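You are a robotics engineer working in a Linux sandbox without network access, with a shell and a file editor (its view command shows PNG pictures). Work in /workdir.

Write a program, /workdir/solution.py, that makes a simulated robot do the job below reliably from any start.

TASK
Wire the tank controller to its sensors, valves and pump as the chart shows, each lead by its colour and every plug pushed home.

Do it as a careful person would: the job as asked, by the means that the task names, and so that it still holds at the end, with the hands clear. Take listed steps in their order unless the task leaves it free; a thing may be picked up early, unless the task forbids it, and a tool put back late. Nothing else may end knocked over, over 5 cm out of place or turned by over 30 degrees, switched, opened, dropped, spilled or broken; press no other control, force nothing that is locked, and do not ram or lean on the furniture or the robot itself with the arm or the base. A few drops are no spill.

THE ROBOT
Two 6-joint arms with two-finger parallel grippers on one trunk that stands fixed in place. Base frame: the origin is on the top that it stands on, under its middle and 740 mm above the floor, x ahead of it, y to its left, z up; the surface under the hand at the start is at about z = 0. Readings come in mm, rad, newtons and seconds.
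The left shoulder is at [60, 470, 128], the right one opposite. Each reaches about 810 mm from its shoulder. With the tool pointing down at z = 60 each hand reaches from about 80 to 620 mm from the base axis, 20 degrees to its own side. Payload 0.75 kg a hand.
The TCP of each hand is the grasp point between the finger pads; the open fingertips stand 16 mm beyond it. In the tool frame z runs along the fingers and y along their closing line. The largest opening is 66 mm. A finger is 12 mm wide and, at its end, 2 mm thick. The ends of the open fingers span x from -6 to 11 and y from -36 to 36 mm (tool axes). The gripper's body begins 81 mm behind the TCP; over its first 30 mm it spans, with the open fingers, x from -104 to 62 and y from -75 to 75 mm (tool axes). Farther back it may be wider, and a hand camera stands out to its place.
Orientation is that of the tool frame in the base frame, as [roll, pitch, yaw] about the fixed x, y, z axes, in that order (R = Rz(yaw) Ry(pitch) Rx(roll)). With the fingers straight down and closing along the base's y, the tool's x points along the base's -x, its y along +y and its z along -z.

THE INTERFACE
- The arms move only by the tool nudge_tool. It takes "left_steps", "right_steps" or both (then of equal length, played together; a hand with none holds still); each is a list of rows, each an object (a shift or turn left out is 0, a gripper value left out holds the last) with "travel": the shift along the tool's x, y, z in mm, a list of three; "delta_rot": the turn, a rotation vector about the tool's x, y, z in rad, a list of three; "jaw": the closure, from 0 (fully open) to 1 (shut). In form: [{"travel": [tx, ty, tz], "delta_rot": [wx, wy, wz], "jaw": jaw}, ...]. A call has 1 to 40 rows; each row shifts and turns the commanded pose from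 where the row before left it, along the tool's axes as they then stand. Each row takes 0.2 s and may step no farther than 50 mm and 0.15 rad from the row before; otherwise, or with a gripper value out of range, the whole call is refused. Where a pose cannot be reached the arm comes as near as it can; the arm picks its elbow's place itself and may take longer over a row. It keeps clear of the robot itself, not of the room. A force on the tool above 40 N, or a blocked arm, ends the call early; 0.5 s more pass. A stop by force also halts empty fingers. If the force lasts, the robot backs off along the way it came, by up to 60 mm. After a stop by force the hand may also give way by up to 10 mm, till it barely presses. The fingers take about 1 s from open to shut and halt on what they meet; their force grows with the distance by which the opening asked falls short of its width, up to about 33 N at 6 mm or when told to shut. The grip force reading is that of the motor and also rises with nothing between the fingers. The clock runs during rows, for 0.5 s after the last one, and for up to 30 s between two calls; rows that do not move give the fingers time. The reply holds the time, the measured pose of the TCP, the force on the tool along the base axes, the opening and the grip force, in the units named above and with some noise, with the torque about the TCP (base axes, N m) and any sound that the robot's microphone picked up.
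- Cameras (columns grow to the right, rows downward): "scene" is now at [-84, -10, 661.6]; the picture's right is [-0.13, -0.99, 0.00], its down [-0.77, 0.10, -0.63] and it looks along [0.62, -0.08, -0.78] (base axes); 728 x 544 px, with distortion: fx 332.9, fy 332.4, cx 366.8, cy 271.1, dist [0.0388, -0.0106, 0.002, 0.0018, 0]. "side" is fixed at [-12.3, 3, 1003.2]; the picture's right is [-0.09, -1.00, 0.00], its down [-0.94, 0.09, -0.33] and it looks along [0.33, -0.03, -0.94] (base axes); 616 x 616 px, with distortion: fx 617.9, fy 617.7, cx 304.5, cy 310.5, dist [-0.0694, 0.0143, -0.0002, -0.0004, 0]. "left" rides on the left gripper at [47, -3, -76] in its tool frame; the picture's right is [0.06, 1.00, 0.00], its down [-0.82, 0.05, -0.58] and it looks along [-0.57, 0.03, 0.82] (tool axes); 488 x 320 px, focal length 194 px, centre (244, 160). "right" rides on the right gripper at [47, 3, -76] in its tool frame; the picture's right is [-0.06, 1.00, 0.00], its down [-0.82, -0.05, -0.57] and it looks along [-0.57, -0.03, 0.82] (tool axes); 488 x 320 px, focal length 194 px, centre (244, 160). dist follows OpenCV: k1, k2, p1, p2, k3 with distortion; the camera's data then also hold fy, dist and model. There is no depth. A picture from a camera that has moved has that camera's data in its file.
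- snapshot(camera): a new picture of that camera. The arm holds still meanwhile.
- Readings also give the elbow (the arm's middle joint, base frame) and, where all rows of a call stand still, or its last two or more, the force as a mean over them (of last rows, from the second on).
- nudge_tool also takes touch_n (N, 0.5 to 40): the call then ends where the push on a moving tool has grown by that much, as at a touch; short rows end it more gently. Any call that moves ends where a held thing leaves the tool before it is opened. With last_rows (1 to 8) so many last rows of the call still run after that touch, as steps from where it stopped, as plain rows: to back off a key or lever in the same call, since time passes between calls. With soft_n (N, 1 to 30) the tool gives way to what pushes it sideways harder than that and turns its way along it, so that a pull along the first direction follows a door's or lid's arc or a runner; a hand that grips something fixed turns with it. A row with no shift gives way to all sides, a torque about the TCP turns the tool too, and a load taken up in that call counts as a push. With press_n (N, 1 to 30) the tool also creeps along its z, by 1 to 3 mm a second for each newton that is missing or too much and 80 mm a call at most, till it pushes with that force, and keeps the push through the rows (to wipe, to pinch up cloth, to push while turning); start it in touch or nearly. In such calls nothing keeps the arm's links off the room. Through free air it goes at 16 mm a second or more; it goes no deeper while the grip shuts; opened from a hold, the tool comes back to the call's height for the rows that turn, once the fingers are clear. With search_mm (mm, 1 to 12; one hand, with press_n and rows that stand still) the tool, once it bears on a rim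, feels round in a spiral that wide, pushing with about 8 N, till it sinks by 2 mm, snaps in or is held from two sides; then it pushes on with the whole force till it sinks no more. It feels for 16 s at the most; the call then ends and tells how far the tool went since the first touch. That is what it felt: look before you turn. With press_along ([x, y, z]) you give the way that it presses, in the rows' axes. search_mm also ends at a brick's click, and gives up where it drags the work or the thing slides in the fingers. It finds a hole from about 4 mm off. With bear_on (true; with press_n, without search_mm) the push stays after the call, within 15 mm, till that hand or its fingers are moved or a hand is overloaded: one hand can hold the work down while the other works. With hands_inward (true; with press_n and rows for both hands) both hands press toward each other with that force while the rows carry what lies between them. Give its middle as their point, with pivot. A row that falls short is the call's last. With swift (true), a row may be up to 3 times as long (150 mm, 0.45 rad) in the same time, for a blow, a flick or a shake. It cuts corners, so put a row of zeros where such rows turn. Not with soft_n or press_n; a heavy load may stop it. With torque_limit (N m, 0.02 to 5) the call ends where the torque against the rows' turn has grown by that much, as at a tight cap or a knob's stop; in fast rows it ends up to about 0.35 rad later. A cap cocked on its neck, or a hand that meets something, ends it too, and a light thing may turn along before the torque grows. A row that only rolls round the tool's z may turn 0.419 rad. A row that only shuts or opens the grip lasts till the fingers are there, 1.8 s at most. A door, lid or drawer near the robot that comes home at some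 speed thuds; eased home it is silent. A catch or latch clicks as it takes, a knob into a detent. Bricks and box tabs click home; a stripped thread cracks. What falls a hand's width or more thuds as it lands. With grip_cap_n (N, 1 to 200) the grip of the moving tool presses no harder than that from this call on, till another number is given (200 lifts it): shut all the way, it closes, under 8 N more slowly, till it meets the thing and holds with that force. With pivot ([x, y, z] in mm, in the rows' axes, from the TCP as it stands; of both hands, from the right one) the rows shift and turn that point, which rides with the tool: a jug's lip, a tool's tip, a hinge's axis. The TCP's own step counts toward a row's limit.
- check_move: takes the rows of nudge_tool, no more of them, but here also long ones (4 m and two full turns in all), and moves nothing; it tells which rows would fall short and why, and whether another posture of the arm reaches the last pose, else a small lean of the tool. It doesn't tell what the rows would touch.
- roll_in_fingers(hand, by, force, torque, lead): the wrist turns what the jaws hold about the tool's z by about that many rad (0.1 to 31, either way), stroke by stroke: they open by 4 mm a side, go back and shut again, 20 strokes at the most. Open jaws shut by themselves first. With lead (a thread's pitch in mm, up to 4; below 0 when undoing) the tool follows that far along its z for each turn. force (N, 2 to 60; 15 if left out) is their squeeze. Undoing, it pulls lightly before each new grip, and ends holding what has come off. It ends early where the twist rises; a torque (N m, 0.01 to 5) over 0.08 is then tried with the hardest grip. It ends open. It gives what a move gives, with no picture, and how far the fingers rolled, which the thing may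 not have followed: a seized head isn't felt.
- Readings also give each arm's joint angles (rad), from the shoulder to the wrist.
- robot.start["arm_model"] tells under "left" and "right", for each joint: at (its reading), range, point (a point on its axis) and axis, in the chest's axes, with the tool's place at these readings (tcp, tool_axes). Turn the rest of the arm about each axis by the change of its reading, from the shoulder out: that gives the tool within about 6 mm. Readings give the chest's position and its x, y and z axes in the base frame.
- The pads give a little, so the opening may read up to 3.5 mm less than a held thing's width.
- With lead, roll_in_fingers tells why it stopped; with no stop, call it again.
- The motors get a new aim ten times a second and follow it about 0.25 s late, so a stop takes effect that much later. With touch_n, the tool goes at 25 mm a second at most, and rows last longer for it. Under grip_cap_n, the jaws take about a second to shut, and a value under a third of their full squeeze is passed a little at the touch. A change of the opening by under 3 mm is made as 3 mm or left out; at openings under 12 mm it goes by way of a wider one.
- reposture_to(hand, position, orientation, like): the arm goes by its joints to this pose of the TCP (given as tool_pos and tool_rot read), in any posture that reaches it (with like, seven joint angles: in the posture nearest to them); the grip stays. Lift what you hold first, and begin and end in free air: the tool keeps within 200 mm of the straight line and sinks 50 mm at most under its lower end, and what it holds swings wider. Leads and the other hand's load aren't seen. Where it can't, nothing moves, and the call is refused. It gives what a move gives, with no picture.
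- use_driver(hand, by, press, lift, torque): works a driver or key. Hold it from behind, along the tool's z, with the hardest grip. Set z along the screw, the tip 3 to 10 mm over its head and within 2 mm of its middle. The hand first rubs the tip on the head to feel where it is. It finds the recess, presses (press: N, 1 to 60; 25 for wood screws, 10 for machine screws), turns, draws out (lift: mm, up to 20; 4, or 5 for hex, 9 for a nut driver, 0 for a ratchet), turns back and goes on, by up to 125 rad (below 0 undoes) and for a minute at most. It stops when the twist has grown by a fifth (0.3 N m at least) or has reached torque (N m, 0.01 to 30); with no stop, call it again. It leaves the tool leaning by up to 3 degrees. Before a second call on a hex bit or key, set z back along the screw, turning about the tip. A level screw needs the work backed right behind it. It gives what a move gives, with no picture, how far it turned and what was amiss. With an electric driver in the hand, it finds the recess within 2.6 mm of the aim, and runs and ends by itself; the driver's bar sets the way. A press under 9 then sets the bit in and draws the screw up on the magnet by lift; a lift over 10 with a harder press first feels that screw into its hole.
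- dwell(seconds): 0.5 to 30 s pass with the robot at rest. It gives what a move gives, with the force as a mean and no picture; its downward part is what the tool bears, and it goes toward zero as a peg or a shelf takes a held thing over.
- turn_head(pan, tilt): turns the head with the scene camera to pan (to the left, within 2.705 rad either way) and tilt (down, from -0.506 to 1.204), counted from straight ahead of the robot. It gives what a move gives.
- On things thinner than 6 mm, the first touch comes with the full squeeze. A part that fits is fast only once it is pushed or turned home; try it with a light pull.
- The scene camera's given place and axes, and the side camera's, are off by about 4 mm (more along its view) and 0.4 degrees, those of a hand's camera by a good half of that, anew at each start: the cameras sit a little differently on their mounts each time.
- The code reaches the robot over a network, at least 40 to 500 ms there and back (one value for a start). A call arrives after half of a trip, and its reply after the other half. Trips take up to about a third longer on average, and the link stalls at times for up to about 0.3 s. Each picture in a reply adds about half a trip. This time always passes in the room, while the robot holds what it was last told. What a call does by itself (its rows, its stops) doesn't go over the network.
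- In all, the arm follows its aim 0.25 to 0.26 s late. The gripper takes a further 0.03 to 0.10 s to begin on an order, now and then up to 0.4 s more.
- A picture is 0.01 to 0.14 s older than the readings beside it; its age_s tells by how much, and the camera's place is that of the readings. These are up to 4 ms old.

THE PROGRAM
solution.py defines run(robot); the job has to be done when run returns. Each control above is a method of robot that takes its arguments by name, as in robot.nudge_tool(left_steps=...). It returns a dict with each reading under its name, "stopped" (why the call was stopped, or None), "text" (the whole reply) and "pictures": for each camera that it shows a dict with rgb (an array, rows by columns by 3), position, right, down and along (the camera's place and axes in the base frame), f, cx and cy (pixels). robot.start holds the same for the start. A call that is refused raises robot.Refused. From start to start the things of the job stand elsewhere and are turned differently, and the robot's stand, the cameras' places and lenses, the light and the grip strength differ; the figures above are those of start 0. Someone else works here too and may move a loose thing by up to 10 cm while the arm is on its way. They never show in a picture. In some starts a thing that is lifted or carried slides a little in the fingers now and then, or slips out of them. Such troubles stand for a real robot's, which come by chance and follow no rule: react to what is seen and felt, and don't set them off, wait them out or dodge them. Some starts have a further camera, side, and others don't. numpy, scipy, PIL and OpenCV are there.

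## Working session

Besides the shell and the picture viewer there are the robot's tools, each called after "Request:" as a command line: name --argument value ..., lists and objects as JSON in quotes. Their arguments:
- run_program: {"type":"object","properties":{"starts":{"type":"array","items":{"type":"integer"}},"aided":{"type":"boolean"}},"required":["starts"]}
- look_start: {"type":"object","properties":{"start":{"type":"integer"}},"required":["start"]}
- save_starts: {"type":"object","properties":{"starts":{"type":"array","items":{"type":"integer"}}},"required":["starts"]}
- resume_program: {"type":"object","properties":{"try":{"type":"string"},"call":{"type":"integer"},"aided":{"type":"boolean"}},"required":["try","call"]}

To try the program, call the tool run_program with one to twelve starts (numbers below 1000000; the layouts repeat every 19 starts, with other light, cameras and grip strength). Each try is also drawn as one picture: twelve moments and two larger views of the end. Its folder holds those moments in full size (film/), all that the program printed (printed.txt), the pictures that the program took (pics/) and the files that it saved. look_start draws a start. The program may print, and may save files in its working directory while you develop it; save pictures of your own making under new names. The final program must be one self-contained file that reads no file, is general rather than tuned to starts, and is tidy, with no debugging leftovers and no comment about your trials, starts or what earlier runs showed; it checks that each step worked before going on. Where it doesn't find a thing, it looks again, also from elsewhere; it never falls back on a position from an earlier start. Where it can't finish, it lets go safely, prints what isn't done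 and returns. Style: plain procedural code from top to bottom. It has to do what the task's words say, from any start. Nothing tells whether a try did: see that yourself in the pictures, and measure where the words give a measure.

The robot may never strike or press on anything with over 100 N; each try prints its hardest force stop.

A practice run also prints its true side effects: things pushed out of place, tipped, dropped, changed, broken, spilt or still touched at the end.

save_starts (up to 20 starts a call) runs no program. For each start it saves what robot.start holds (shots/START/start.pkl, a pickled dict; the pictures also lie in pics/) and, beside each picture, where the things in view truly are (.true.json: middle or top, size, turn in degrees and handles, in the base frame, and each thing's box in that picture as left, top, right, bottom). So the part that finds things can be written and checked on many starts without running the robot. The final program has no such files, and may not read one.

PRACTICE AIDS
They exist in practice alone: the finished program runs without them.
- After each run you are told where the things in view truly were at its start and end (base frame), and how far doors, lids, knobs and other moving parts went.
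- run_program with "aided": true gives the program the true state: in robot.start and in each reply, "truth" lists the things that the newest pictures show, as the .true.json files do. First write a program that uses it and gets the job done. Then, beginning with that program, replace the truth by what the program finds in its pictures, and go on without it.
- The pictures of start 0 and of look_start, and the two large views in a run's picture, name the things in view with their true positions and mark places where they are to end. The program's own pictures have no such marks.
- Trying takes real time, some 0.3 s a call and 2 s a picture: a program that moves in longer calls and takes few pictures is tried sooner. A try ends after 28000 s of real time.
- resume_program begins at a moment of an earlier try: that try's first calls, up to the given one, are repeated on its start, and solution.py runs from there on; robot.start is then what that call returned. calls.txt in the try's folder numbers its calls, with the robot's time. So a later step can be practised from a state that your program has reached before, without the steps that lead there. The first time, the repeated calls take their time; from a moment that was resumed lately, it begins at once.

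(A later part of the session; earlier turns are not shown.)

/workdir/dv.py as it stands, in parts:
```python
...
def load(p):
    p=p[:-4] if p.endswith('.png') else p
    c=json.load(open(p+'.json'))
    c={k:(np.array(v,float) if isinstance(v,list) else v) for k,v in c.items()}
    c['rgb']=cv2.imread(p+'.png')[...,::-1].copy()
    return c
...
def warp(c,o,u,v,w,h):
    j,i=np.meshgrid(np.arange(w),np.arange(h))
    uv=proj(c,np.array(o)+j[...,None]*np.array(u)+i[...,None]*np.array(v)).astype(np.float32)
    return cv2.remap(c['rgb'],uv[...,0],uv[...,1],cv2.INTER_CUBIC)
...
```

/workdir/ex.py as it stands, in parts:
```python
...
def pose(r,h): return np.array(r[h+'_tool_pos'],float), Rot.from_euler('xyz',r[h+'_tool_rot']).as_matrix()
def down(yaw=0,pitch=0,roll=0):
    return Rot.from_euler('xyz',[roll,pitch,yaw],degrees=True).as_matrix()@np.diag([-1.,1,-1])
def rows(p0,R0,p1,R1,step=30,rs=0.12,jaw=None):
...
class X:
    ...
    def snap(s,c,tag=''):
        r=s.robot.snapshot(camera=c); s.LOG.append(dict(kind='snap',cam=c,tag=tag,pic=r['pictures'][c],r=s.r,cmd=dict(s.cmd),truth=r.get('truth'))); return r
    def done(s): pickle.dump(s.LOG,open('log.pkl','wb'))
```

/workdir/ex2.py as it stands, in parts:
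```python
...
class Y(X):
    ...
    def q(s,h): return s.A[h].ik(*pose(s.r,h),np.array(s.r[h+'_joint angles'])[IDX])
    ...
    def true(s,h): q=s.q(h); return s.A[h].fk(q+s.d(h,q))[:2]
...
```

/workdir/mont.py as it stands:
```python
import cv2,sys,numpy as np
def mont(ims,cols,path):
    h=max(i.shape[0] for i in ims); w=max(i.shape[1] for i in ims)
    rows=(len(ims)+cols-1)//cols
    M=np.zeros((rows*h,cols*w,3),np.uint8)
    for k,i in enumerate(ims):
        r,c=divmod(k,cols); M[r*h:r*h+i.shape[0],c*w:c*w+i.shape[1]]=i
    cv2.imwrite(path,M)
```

```bash
cd /workdir; grep -v -e '^right' -e '^chest' -e '^head' runs/009_start0/printed.txt | cut -c1-400
```

```text
go left [384.3  70.7  49.2] at [382.7  71.7  51.9] err [-1.6  1.   2.7] [0.01 0.14 0.18] t 45.5 F [-2.9, 3.7, 0.3] w 13.6 32.9 
       ([394.0, 71.0, 40.0], 91) [383.5  70.3  50.6] [-0.4 -0.3  0.3] [0.14, 0.07, 0.04]
time_s: 63.8
left_tool_pos: [394.1, 71.9, 49.2]
left_tool_rot: [-3.07, 0.222, -3.061]
left_force: [-10.3, -3.9, 5.9]
left_mean force: [-13.31, 3.98, 2.38]
left_ft_torque: [0.09, 0.05, 0.14]
left_grip_width: 13.6
left_gripper_force: 32.8
left_joint angles: [0.929, 0.539, 0.0, 1.412, -0.173, 1.018, 1.079]
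left_elbow: [183.0, 305.9, 354.9]
left joints allow a turn about the tool's z of: [4.014, -1.92]
the left tool went since the first touch: [6.3, 0.4, -2.5]
       ([402.0, 71.0, 38.0], 95) [394.7  70.6  47.6] [-1.2  0.8  0.4] [0.09, 0.05, 0.14]
time_s: 66.1
left_tool_pos: [394.1, 72.1, 49.2]
left_tool_rot: [-3.072, 0.222, -3.067]
left_force: [-9.6, -3.8, 6.3]
left_mean force: [-9.84, -3.93, 5.66]
left_ft_torque: [0.12, 0.1, 0.12]
left_grip_width: 13.6
left_gripper_force: 33.3
left_joint angles: [0.929, 0.538, 0.0, 1.414, -0.173, 1.018, 1.073]
left_elbow: [183.0, 305.9, 354.9]
       ([402.0, 71.0, 38.0], 95) [394.7  70.8  47.6] [-1.1  0.8  0.1] [0.12, 0.1, 0.12]
time_s: 69.2
left_tool_pos: [400.6, 71.6, 45.5]
left_tool_rot: [-3.098, 0.183, -3.075]
left_force: [0.2, 0.1, 4.0]
left_mean force: [-25.66, 12.41, 7.86]
left_ft_torque: [-0.02, 0.02, 0.05]
left_grip_width: 13.6
left_gripper_force: 32.5
left_joint angles: [0.913, 0.583, 0.0, 1.342, -0.143, 1.082, 1.033]
left_elbow: [192.1, 299.9, 346.0]
left joints allow a turn about the tool's z of: [4.014, -1.92]
stops so far: 1, the hardest at 40 N
stopped in row 9 (left hand): the force on the tool passed its limit at 40 N (the readings are from after the stop); the commanded pose is now the measured one
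       ([402.0, 71.0, 37.0], 98) [401.1  70.7  43.8] [0.3 3.2 0.1] [-0.02, 0.02, 0.05]
time_s: 71.6
left_tool_pos: [400.6, 71.6, 45.5]
left_tool_rot: [-3.098, 0.183, -3.075]
left_force: [1.1, -0.5, 2.7]
left_mean force: [0.83, -0.76, 1.74]
left_ft_torque: [0.12, 0.15, 0.1]
left_grip_width: 13.6
left_gripper_force: 32.7
left_joint angles: [0.911, 0.583, 0.0, 1.342, -0.143, 1.082, 1.033]
left_elbow: [192.1, 299.9, 346.0]
stops so far: 1, the hardest at 40 N
       ([402.0, 71.0, 37.0], 98) [401.1  70.7  43.8] [0.3 3.2 0.1] [0.12, 0.15, 0.1]
```

```bash
cd /workdir; tail -22 runs/008_start0/calls.txt; cat > solution.py <<'E'
import sys; sys.path.insert(0,'/workdir')
from ex2 import *
K=np.array([75,250,250,70,135,9.])
def ramp(x,h,Fs,**k):
    A=x.A[h]; q=x.q(h); c=A.ik(*x.cmd[h],q); J=A.fk(q)[2][:3]/1000
    R=[]; cur=x.cmd[h]; P=[]
    for F in Fs:
        n=A.fk(c+J.T@np.array(F,float)/K)[:2]; R+=rows(*cur,*n,step=50,rs=.15); cur=n; P.append(n)
    r=x.robot.nudge_tool(**{h+'_steps':R},**k); x.r=r; x.cmd[h]=cur
    print(r['time_s'],r['stopped'],r[h+'_force'],r.get(h+'_mean force'),r[h+'_tool_pos'],[l for l in r['text'].split('\n') if 'heard' in l])
    if r['stopped']:
        x.cmd[h]=pose(r,h); import re; i=int(re.search(r'row (\d+)',r['stopped']).group(1))-1
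        print('  F',Fs[i],'err',(P[i][0]-x.cmd[h][0]).round(1),np.linalg.norm(P[i][0]-x.cmd[h][0]).round(1),(J.T@Fs[i]/K).round(3))
def run(robot):
    x=Y(robot); h='left'; A=x.A[h]
    x.cmd[h]=pose(x.r,h)
    def rep():
        r=x.snap(h); p,R=x.true(h); print('      ',[(t['centre'],t['tilt']) for t in r['truth'] if t['name']=='yellow plug'][0], p.round(1),np.degrees(Rot.from_matrix(R@down(0,-15).T).as_rotvec()).round(1),x.r[h+'_ft_torque'])
    ramp(x,h,[[f,0,0] for f in range(1,37)]); rep()
    ramp(x,h,[[f,0,0] for f in list(range(4,37,4))+list(range(32,-1,-8))]); rep()
    ramp(x,h,[[f,0,0] for f in list(range(6,37,6))+list(range(30,-1,-10))]); rep()
    ramp(x,h,[[f,-.2*f,0] for f in range(1,37)]); rep()
    x.done()
E
```

```text
62 69.4 s snapshot
63 78.4 s dwell
64 79.8 s nudge_tool
65 80.2 s snapshot
66 81.8 s nudge_tool
67 82.2 s snapshot
68 83.8 s nudge_tool
69 84.2 s snapshot
70 86.2 s nudge_tool
71 86.5 s snapshot
72 88.5 s nudge_tool
73 88.8 s snapshot
74 90.2 s nudge_tool
75 90.6 s snapshot
76 92.2 s nudge_tool
77 92.5 s snapshot
78 94.2 s nudge_tool
79 94.5 s snapshot
80 97.3 s nudge_tool
81 97.7 s snapshot
82 99.9 s nudge_tool
83 100.2 s snapshot
```

Request:
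resume_program --try "008_start0" --call 68 --aided true

```text
start 0: the program ran to its end; ended at 104 s after 8 calls; force stops 0; side effects: tc yellow lead a is still touched; picture: runs/010_start0/film.png
truly, at the start (base frame, mm): blue lead middle [187.0, -55.0, 3.0]; blue plug middle [149.0, 188.0, 7.0], turned -178.0 degrees; blue plug middle [226.0, -299.0, 7.0], turned -177.0 degrees; yellow lead middle [309.0, -96.0, 4.0]; yellow plug middle [255.0, 143.0, 7.0], turned -173.0 degrees; yellow plug middle [375.0, -331.0, 7.0], turned -173.0 degrees; green lead middle [283.0, 17.0, 4.0]; green plug middle [278.0, 261.0, 7.0], turned -176.0 degrees; green plug middle [296.0, -226.0, 7.0], turned -174.0 degrees; red lead middle [335.0, -108.0, 3.0]; red plug middle [348.0, 136.0, 7.0], turned 170.0 degrees; red plug middle [333.0, -349.0, 7.0], turned -171.0 degrees; white lead middle [372.0, 38.0, 3.0]; white plug middle [377.0, 284.0, 7.0], turned 169.0 degrees; white plug middle [393.0, -206.0, 7.0], turned -176.0 degrees; wiring chart middle [634.0, -30.0, 187.0], turned -90.0 degrees
truly, at the end (base frame, mm): blue lead middle [187.0, -55.0, 3.0]; blue plug middle [149.0, 188.0, 7.0], turned -178.0 degrees; blue plug middle [226.0, -299.0, 7.0], turned -177.0 degrees; yellow lead middle [324.0, -101.0, 10.0]; yellow plug middle [406.0, 72.0, 40.0], turned 90.0 degrees; yellow plug middle [373.0, -334.0, 8.0], turned -162.0 degrees; green lead middle [296.0, 19.0, 4.0]; green plug middle [279.0, 263.0, 8.0], turned -171.0 degrees; green plug middle [296.0, -226.0, 7.0], turned -173.0 degrees; red lead middle [334.0, -108.0, 3.0]; red plug middle [348.0, 136.0, 7.0], turned -180.0 degrees; red plug middle [332.0, -350.0,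 8.0], turned -166.0 degrees; white lead middle [372.0, 38.0, 3.0]; white plug middle [377.0, 284.0, 7.0], turned 169.0 degrees; white plug middle [393.0, -206.0, 7.0], turned -176.0 degrees; wiring chart middle [634.0, -30.0, 187.0], turned -90.0 degrees
90.1 stopped in row 28 (left hand): the arm was blocked; the commanded pose is now the measured one [-0.4, 1.4, 1.0] None [394.7, 72.8, 51.9] []
  F [28, 0, 0] err [68.9 52.  12. ] 87.2 [-0.148 -0.005 -0.02  -0.056 -0.02  -0.   ]
       ([406.0, 72.0, 40.0], 90) [395.4  71.3  50.5] [-1.  -0.7  0. ] [0.0, -0.04, 0.01]
93.2 stopped in row 9 (left hand): the arm was blocked; the commanded pose is now the measured one [0.8, -0.4, 1.3] None [394.8, 72.8, 52.0] []
  F [36, 0, 0] err [87.1 69.  15.5] 112.2 [-0.191 -0.006 -0.026 -0.072 -0.026 -0.   ]
       ([406.0, 72.0, 40.0], 90) [395.5  71.3  50.6] [-1.  -0.7  0. ] [0.05, 0.01, 0.0]
95.8 stopped in row 7 (left hand): the arm was blocked; the commanded pose is now the measured one [-0.2, 0.6, 1.0] None [394.8, 72.8, 52.0] []
  F [30, 0, 0] err [73.6 56.2 12.9] 93.5 [-0.159 -0.005 -0.022 -0.06  -0.022 -0.   ]
       ([406.0, 72.0, 40.0], 90) [395.5  71.3  50.6] [-1.  -0.7 -0. ] [-0.03, -0.07, 0.0]
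103.5 stopped in row 32 (left hand): the arm was blocked; the commanded pose is now the measured one [-0.6, 0.8, 1.9] None [395.1, 72.7, 52.0] []
  F [32, -6.4, 0] err [69.4 45.4 16.7] 84.6 [-0.141 -0.007 -0.029 -0.056 -0.031 -0.   ]
       ([406.0, 72.0, 40.0], 90) [395.8  71.2  50.6] [-1.1 -0.7 -0. ] [-0.08, -0.12, -0.02]
```

```bash
cd /workdir; cat runs/010_start0/printed.txt | cut -c1-400
```

```text
90.1 stopped in row 28 (left hand): the arm was blocked; the commanded pose is now the measured one [-0.4, 1.4, 1.0] None [394.7, 72.8, 51.9] []
  F [28, 0, 0] err [68.9 52.  12. ] 87.2 [-0.148 -0.005 -0.02  -0.056 -0.02  -0.   ]
       ([406.0, 72.0, 40.0], 90) [395.4  71.3  50.5] [-1.  -0.7  0. ] [0.0, -0.04, 0.01]
93.2 stopped in row 9 (left hand): the arm was blocked; the commanded pose is now the measured one [0.8, -0.4, 1.3] None [394.8, 72.8, 52.0] []
  F [36, 0, 0] err [87.1 69.  15.5] 112.2 [-0.191 -0.006 -0.026 -0.072 -0.026 -0.   ]
       ([406.0, 72.0, 40.0], 90) [395.5  71.3  50.6] [-1.  -0.7  0. ] [0.05, 0.01, 0.0]
95.8 stopped in row 7 (left hand): the arm was blocked; the commanded pose is now the measured one [-0.2, 0.6, 1.0] None [394.8, 72.8, 52.0] []
  F [30, 0, 0] err [73.6 56.2 12.9] 93.5 [-0.159 -0.005 -0.022 -0.06  -0.022 -0.   ]
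       ([406.0, 72.0, 40.0], 90) [395.5  71.3  50.6] [-1.  -0.7 -0. ] [-0.03, -0.07, 0.0]
103.5 stopped in row 32 (left hand): the arm was blocked; the commanded pose is now the measured one [-0.6, 0.8, 1.9] None [395.1, 72.7, 52.0] []
  F [32, -6.4, 0] err [69.4 45.4 16.7] 84.6 [-0.141 -0.007 -0.029 -0.056 -0.031 -0.   ]
       ([406.0, 72.0, 40.0], 90) [395.8  71.2  50.6] [-1.1 -0.7 -0. ] [-0.08, -0.12, -0.02]
```

```bash
cd /workdir; python -c "
import pickle,numpy as np
np.set_printoptions(precision=2,suppress=True,linewidth=220)
for s in range(19):
    S=pickle.load(open(f'shots/{s}/start.pkl','rb'))
    print(s,S['left_tool_pos'],S['left_joint angles'],S['right_tool_pos'],S['right_joint angles'],S['chest position'],S['head pan, tilt'])
print(S.keys()); 
for h in ('left','right'):
  print(S['arm_model'][h])
print({k:(v if k!='rgb' else 0) for k,v in S['pictures']['scene'].items()})
print({k:(v if k!='rgb' else 0) for k,v in S['pictures']['left'].items()})
"
```

```text
0 [342.6, 81.1, 242.1] [0.942, 0.492, 0.0, 0.817, 0.002, 1.85, 0.934] [311.0, -165.6, 243.2] [0.881, 0.133, 0.0, 1.353, 0.0, 1.672, 0.874] [-0.1, -0.0, 128.0] [-0.133, 0.894]
1 [341.3, 89.4, 242.0] [0.934, 0.454, 0.0, 0.881, 0.0, 1.824, 0.929] [353.5, -220.7, 243.3] [0.703, 0.099, 0.0, 1.396, 0.003, 1.662, 0.698] [0.2, -0.1, 128.2] [-0.141, 0.986]
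2 [330.5, 123.6, 242.8] [0.908, 0.302, 0.0, 1.117, 0.0, 1.738, 0.902] [303.3, -180.6, 243.8] [0.871, 0.073, 0.0, 1.429, 0.0, 1.653, 0.864] [0.1, -0.1, 127.9] [0.01, 1.038]
3 [286.8, 29.3, 241.7] [1.094, 0.583, 0.0, 0.665, 0.002, 1.913, 1.089] [283.8, -211.2, 286.6] [0.859, -0.031, 0.0, 1.412, 0.0, 1.773, 0.855] [0.1, -0.1, 127.9] [-0.171, 0.929]
4 [320.3, 147.1, 243.2] [0.892, 0.206, 0.0, 1.253, 0.0, 1.698, 0.885] [322.6, -143.1, 283.0] [0.895, 0.257, 0.0, 1.045, 0.0, 1.857, 0.888] [-0.0, -0.0, 128.1] [0.026, 1.0]
5 [311.1, 167.0, 266.3] [0.88, 0.14, 0.0, 1.267, 0.0, 1.751, 0.874] [334.3, -114.8, 268.6] [0.913, 0.365, 0.0, 0.932, 0.002, 1.861, 0.908] [-0.0, -0.1, 128.1] [0.353, 1.049]
6 [308.7, 171.9, 296.1] [0.876, 0.145, 0.0, 1.159, 0.0, 1.855, 0.871] [340.8, -90.4, 242.5] [0.934, 0.447, 0.0, 0.89, 0.0, 1.82, 0.93] [0.1, 0.0, 128.0] [0.223, 1.07]
7 [282.2, 58.5, 266.1] [1.075, 0.461, 0.0, 0.785, 0.0, 1.913, 1.07] [336.3, -246.4, 244.0] [0.679, -0.003, 0.0, 1.522, 0.002, 1.637, 0.674] [0.1, 0.1, 127.9] [-0.01, 0.955]
8 [285.6, 35.8, 241.9] [1.091, 0.541, 0.0, 0.733, 0.002, 1.883, 1.084] [323.5, -264.8, 268.1] [0.661, -0.068, 0.0, 1.517, 0.0, 1.707, 0.66] [0.0, -0.1, 127.9] [-0.347, 1.068]
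9 [284.5, 209.7, 309.9] [0.859, -0.007, 0.0, 1.304, 0.002, 1.857, 0.855] [345.5, -70.7, 242.0] [0.949, 0.552, 0.0, 0.716, 0.0, 1.89, 0.944] [0.0, 0.0, 128.1] [0.134, 0.892]
10 [331.9, 487.1, 276.7] [-0.061, -0.267, 0.0, 1.693, -0.003, 1.73, -0.061] [395.2, -469.4, 203.3] [0.002, -0.066, 0.0, 1.731, 0.002, 1.492, 0.002] [0.1, 0.1, 128.0] [0.384, 1.122]
11 [325.1, 136.4, 242.2] [0.899, 0.25, 0.0, 1.194, 0.0, 1.716, 0.894] [354.0, -220.6, 243.4] [0.703, 0.101, 0.0, 1.395, 0.0, 1.662, 0.698] [-0.1, -0.1, 128.2] [0.031, 0.913]
12 [319.3, 149.8, 243.3] [0.89, 0.195, 0.0, 1.265, 0.0, 1.695, 0.885] [280.0, -68.7, 263.9] [1.07, 0.403, 0.0, 0.888, 0.0, 1.866, 1.066] [0.0, -0.1, 128.1] [0.019, 0.977]
13 [298.0, 191.1, 303.8] [0.866, 0.07, 0.0, 1.229, 0.0, 1.859, 0.86] [329.8, -125.4, 242.6] [0.906, 0.297, 0.0, 1.126, 0.0, 1.738, 0.902] [0.2, 0.2, 127.9] [0.072, 1.005]
14 [353.5, 222.4, 243.2] [0.702, 0.096, 0.0, 1.403, 0.0, 1.66, 0.696] [329.2, -125.5, 242.7] [0.908, 0.293, 0.0, 1.129, 0.0, 1.735, 0.902] [-0.0, 0.0, 128.1] [0.136, 0.998]
15 [353.9, 221.4, 242.9] [0.702, 0.099, 0.0, 1.398, 0.002, 1.66, 0.698] [342.4, -83.8, 242.2] [0.939, 0.48, 0.0, 0.838, 0.002, 1.841, 0.934] [0.2, -0.1, 128.0] [0.271, 1.065]
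16 [421.9, 340.7, 244.0] [0.344, 0.096, 0.0, 1.401, -0.002, 1.66, 0.34] [348.0, -58.9, 242.1] [0.96, 0.628, 0.0, 0.583, 0.0, 1.948, 0.955] [-0.1, -0.1, 128.1] [0.143, 0.993]
17 [300.7, 185.8, 271.4] [0.867, 0.065, 0.0, 1.346, 0.0, 1.745, 0.864] [348.7, -54.6, 241.5] [0.963, 0.665, 0.0, 0.515, 0.003, 1.979, 0.958] [-0.1, -0.1, 127.9] [-0.044, 0.859]
18 [316.1, 156.1, 242.9] [0.885, 0.171, 0.0, 1.304, 0.002, 1.684, 0.88] [338.6, -97.5, 242.3] [0.929, 0.415, 0.0, 0.942, 0.003, 1.801, 0.923] [0.1, -0.1, 128.0] [0.22, 0.972]
dict_keys(['stopped', 'text', 'time_s', 'left_tool_pos', 'left_tool_rot', 'left_force', 'left_ft_torque', 'left_grip_width', 'left_gripper_force', 'left_joint angles', 'left_elbow', 'right_tool_pos', 'right_tool_rot', 'right_force', 'right_ft_torque', 'right_grip_width', 'right_gripper_force', 'right_joint angles', 'right_elbow', 'chest position', 'chest axes', 'head pan, tilt', 'pictures', 'arm_model'])
{'at': [0.88558, 0.17052, 0.0, 1.30324, 0.00087, 1.68389, 0.87947], 'range': [[-3.05433, 3.05433], [-1.81514, 1.22173], [0.0, 0.0], [0.03491, 3.10669], [-3.05433, 3.05433], [-1.8326, 2.19911], [-3.05433, 3.05433]], 'point': [[60.0, 470.0, -48.0], [60.0, 470.0, 0.0], [60.0, 470.0, 0.0], [129.3, 385.1, 285.6], [255.3, 231.0, 305.0], [318.3, 153.9, 314.6], [317.2, 155.2, 209.9]], 'axis': [[0.0, 0.0, -1.0], [0.7743, 0.6328, 0.0], [0.0, 0.0, 0.0], [0.7743, 0.6328, 0.0], [-0.6298, 0.7707, -0.0969], [0.7744, 0.6327, -0.0009], [0.0108, -0.0119, 0.9999]], 'slides': [False, False, False, False, False, False, False], 'tcp': [316.2, 156.3, 114.9], 'tool_axes': [[-0.9999, 0.0053, 0.0101], [0.0055, 0.9999, 0.0118], [-0.01, 0.0118, -0.9999]]}
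{'at': [0.92799, 0.41521, 0.0, 0.94248, 0.00279, 1.80118, 0.92328], 'range': [[-3.05433, 3.05433], [-1.81514, 1.22173], [0.0, 0.0], [0.03491, 3.10669], [-3.05433, 3.05433], [-1.8326, 2.19911], [-3.05433, 3.05433]], 'point': [[60.0, -470.0, -48.0], [60.0, -470.0, 0.0], [60.0, -470.0, 0.0], [165.2, -329.5, 250.5], [282.4, -173.1, 292.8], [341.0, -94.8, 314.0], [339.7, -96.1, 209.2]], 'axis': [[0.0, 0.0, 1.0], [-0.8004, 0.5995, 0.0], [0.0, 0.0, 0.0], [-0.8004, 0.5995, 0.0], [0.5859, 0.7823, 0.2115], [-0.8007, 0.599, 0.0027], [-0.0125, -0.0123, -0.9998]], 'slides': [False, False, False, False, False, False, False], 'tcp': [338.6, -97.3, 114.3], 'tool_axes': [[-0.9999, -0.0044, 0.0118], [-0.0045, 0.9999, -0.0122], [-0.0117, -0.0123, -0.9999]]}
{'position': array([-86.7,  16.4, 651.4]), 'right': array([ 0.22, -0.98,  0.  ]), 'down': array([-0.81, -0.18, -0.56]), 'along': array([ 0.55,  0.12, -0.83]), 'f': 350.0, 'cx': 366.8, 'cy': 271.1, 'fy': 349.5, 'dist': array([ 0.04, -0.01,  0.  ,  0.  ,  0.  ]), 'model': 'radial', 'age_s': 0.047, 'rgb': 0}
{'position': array([270.7, 152.6, 317.9]), 'right': array([-0.05,  1.  ,  0.01]), 'down': array([0.82, 0.04, 0.57]), 'along': array([ 0.57,  0.04, -0.82]), 'f': 193.5, 'cx': 244.0, 'cy': 160.0, 'age_s': 0.042, 'rgb': 0}
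```

```bash
cd /workdir; python -c "
from dv import *
ims=[]
for s in range(19):
    c=load(f'shots/{s}/pics/000_scene.png') if os.path.exists(f'shots/{s}/pics/000_scene.png') else load(glob.glob(f'shots/{s}/pics/*scene.png')[0])
    im=warp(c,[560,620,7],[0,-2,0],[-2,0,0],620,270)[...,::-1].copy()
    cv2.putText(im,str(s),(5,20),0,.7,(0,255,255),2); ims.append(im)
mont(ims,3,'v/a.png')
"
```

```text
(no output)
```

View /workdir/v/a.png

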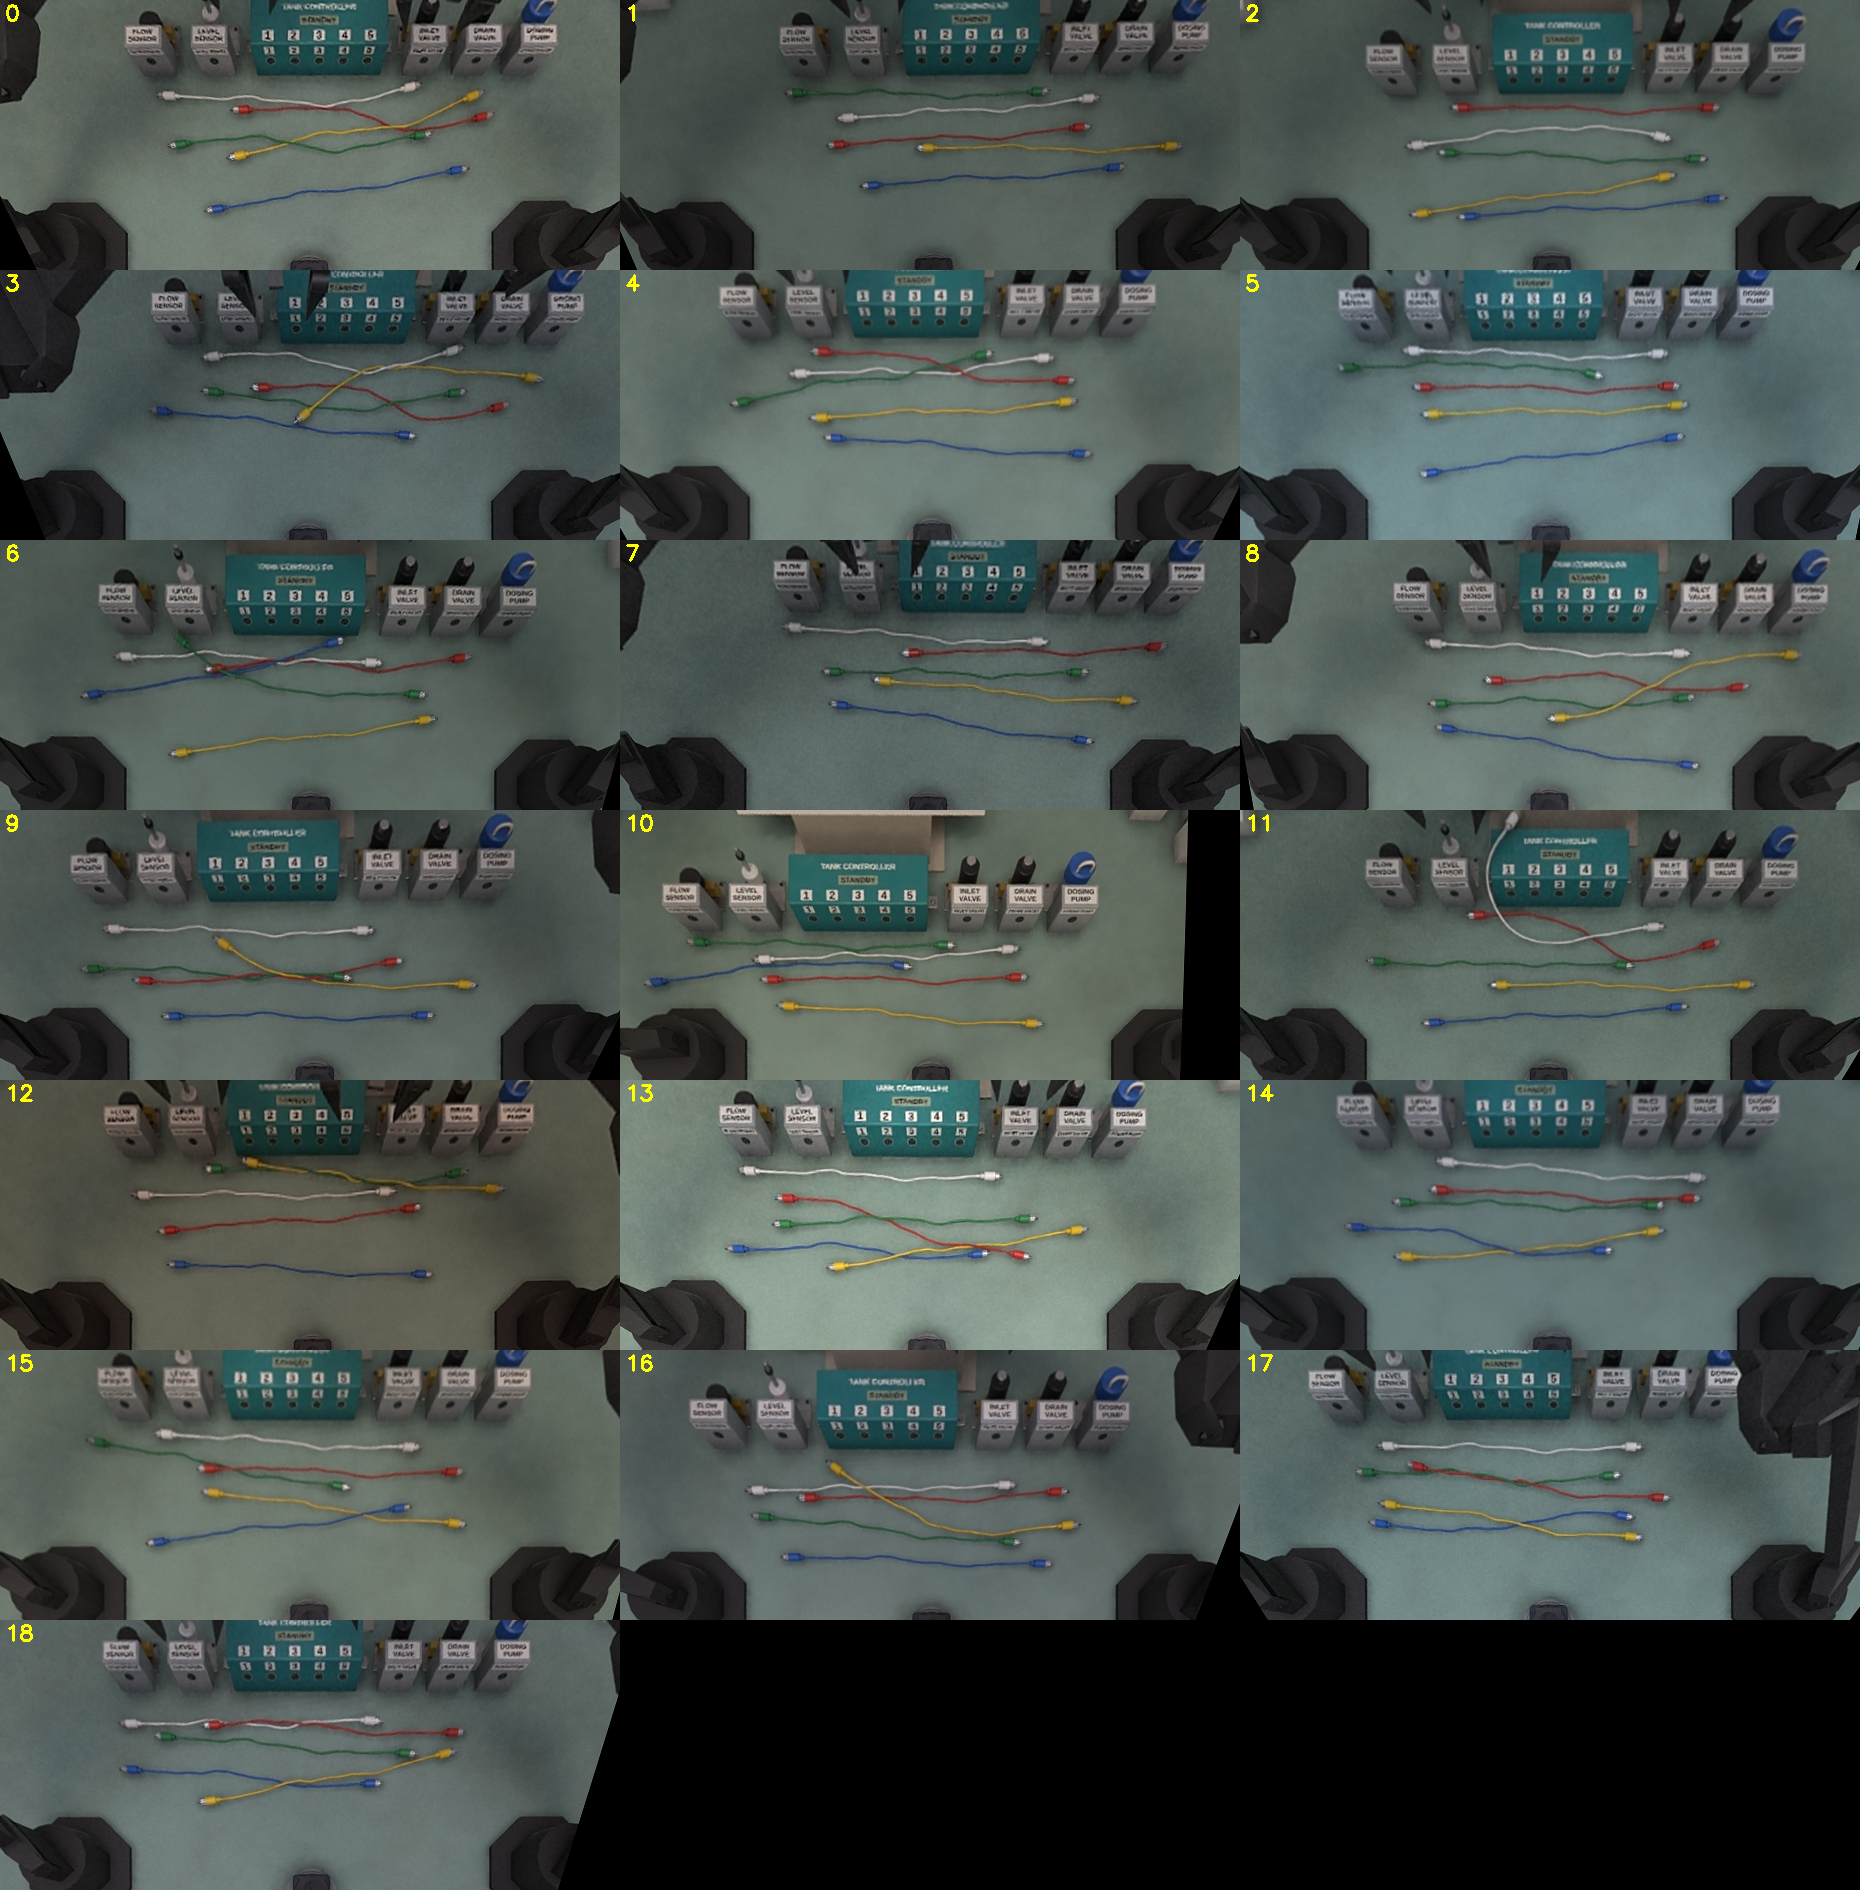

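```bash
cd /workdir; cat > solution.py <<'E'
import sys; sys.path.insert(0,'/workdir')
from ex import *; from kin import *; import dv, cv2
def run(robot):
    S=robot.start; A={h:Arm(S['arm_model'][h],np.array([0,0,128.])) for h in('left','right')}
    st={'r':S}; LOG=[]; cmd={h:pose(S,h) for h in A}
    def Q(h): return A[h].ik(*pose(st['r'],h),np.array(st['r'][h+'_joint angles'])[IDX])
    cq={h:Q(h) for h in A}
    def jmove(T,hold=0):
        n=1
        for h in T:
            a=A[h].fk(cq[h]); b=A[h].fk(T[h]); n=max(n,int(np.linalg.norm(a[0]-b[0])/32)+1,int(abs(T[h]-cq[h]).max()/.09)+1)
        K={}
        for h in T:
            R=[]
            for k in range(1,n+1):
                nx=A[h].fk(cq[h]+(T[h]-cq[h])*k/n)[:2]; R+=rows(*cmd[h],*nx,step=49,rs=.149); cmd[h]=nx
            K[h+'_steps']=R
        m=max(map(len,K.values()))+hold
        for k in K: K[k]+=[{}]*(m-len(K[k]))
        q0={h:Q(h) for h in T}
        r=st['r']=robot.nudge_tool(**K)
        ex=[l for l in r['text'].split('\n') if 'reach' in l or 'stop' in l]
        if ex: print(ex)
        for h in T:
            LOG.append(dict(kind='move',hand=h,q0=q0[h],q=Q(h),c0=cq[h],c=T[h],t=r['time_s'],r=r)); cq[h]=T[h]
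    def snap(c,tag=''):
        r=robot.snapshot(camera=c); LOG.append(dict(kind='snap',cam=c,tag=tag,pic=r['pictures'][c],r=st['r'],truth=r.get('truth'))); return r
    sg={'left':1,'right':-1}
    def park(h): return A[h].ik(np.array([260,sg[h]*470,280.]),down(),cq[h])
    jmove({h:park(h) for h in A})
    st['r']=robot.turn_head(pan=0,tilt=.95)
    r=snap('scene'); c=r['pictures']['scene']
    hsv=cv2.cvtColor(c['rgb'],cv2.COLOR_RGB2HSV)
    top=dv.warp(c,[560,300,0],[0,-2,0],[-2,0,0],300,150); hsv=cv2.cvtColor(top,cv2.COLOR_RGB2HSV)
    m=((hsv[...,0]>78)&(hsv[...,0]<102)&(hsv[...,1]>115)).astype(np.uint8); m=cv2.morphologyEx(m,cv2.MORPH_OPEN,np.ones((3,3)))
    n,lab,stt,_=cv2.connectedComponentsWithStats(m); b=stt[1+stt[1:,4].argmax()]
    X=560-2*(b[1]+b[3]); Yc=300-2*(b[0]+b[2]/2); print('bench',X,Yc,b)
    rng=np.random.default_rng(1)
    for h in A:
        s=sg[h]
        def view(t,d,yaw,lean,roll=0,off=25,tag=''):
            R=down(s*yaw,-lean,s*roll); v=R@[-np.sin(np.radians(off)),0,np.cos(np.radians(off))]
            p=np.array([X+t[0],Yc+s*t[1],t[2]])-v*d-R@[47,0,-76]
            q=A[h].ik(p,R,cq[h]); print(tag,p.round(),q.round(2))
            jmove({h:q}); st['r']=robot.dwell(seconds=.5); LOG.append(dict(kind='dwell',hand=h,q=Q(h),t=st['r']['time_s'])); snap(h,tag)
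        view((0,300,50),260,0,35,0,18,'dev far')
        view((0,0,50),260,0,35,0,18,'ctl far')
        view((0,20,50),190,-35,30,0,18,'ctl')
        view((0,40,50),190,25,30,0,18,'ctl')
        view((0,46,50),170,0,10,0,40,'ctl')
        view((0,46,50),190,0,25,-25,25,'ctl')
        view((0,199,50),160,0,20,0,35,'dev')
        view((0,305,50),160,0,20,0,35,'dev')
        view((0,398,50),160,0,20,0,35,'dev')
        view((0,280,50),190,-70,20,0,18,'side')
        view((0,280,50),190,70,20,0,18,'side')
        if h=='right':
            view((200,-10+90,170),330,0,35,0,50,'chart')
            view((200,-10+90,240),330,0,45,0,50,'chart')
        base=A[h].ik(np.array([X-120,s*200,170.]),down(0,-15),cq[h]); jmove({h:base})
        for k in range(14):
            jmove({h:cq[h]+rng.normal(size=6)*[.04,.012,.004][k%3]})
        jmove({h:park(h)})
    pickle.dump(dict(log=LOG,start={k:v for k,v in S.items() if k!='pictures'},X=X,Y=Yc),open('log.pkl','wb'))
E
```

```text
(no output)
```

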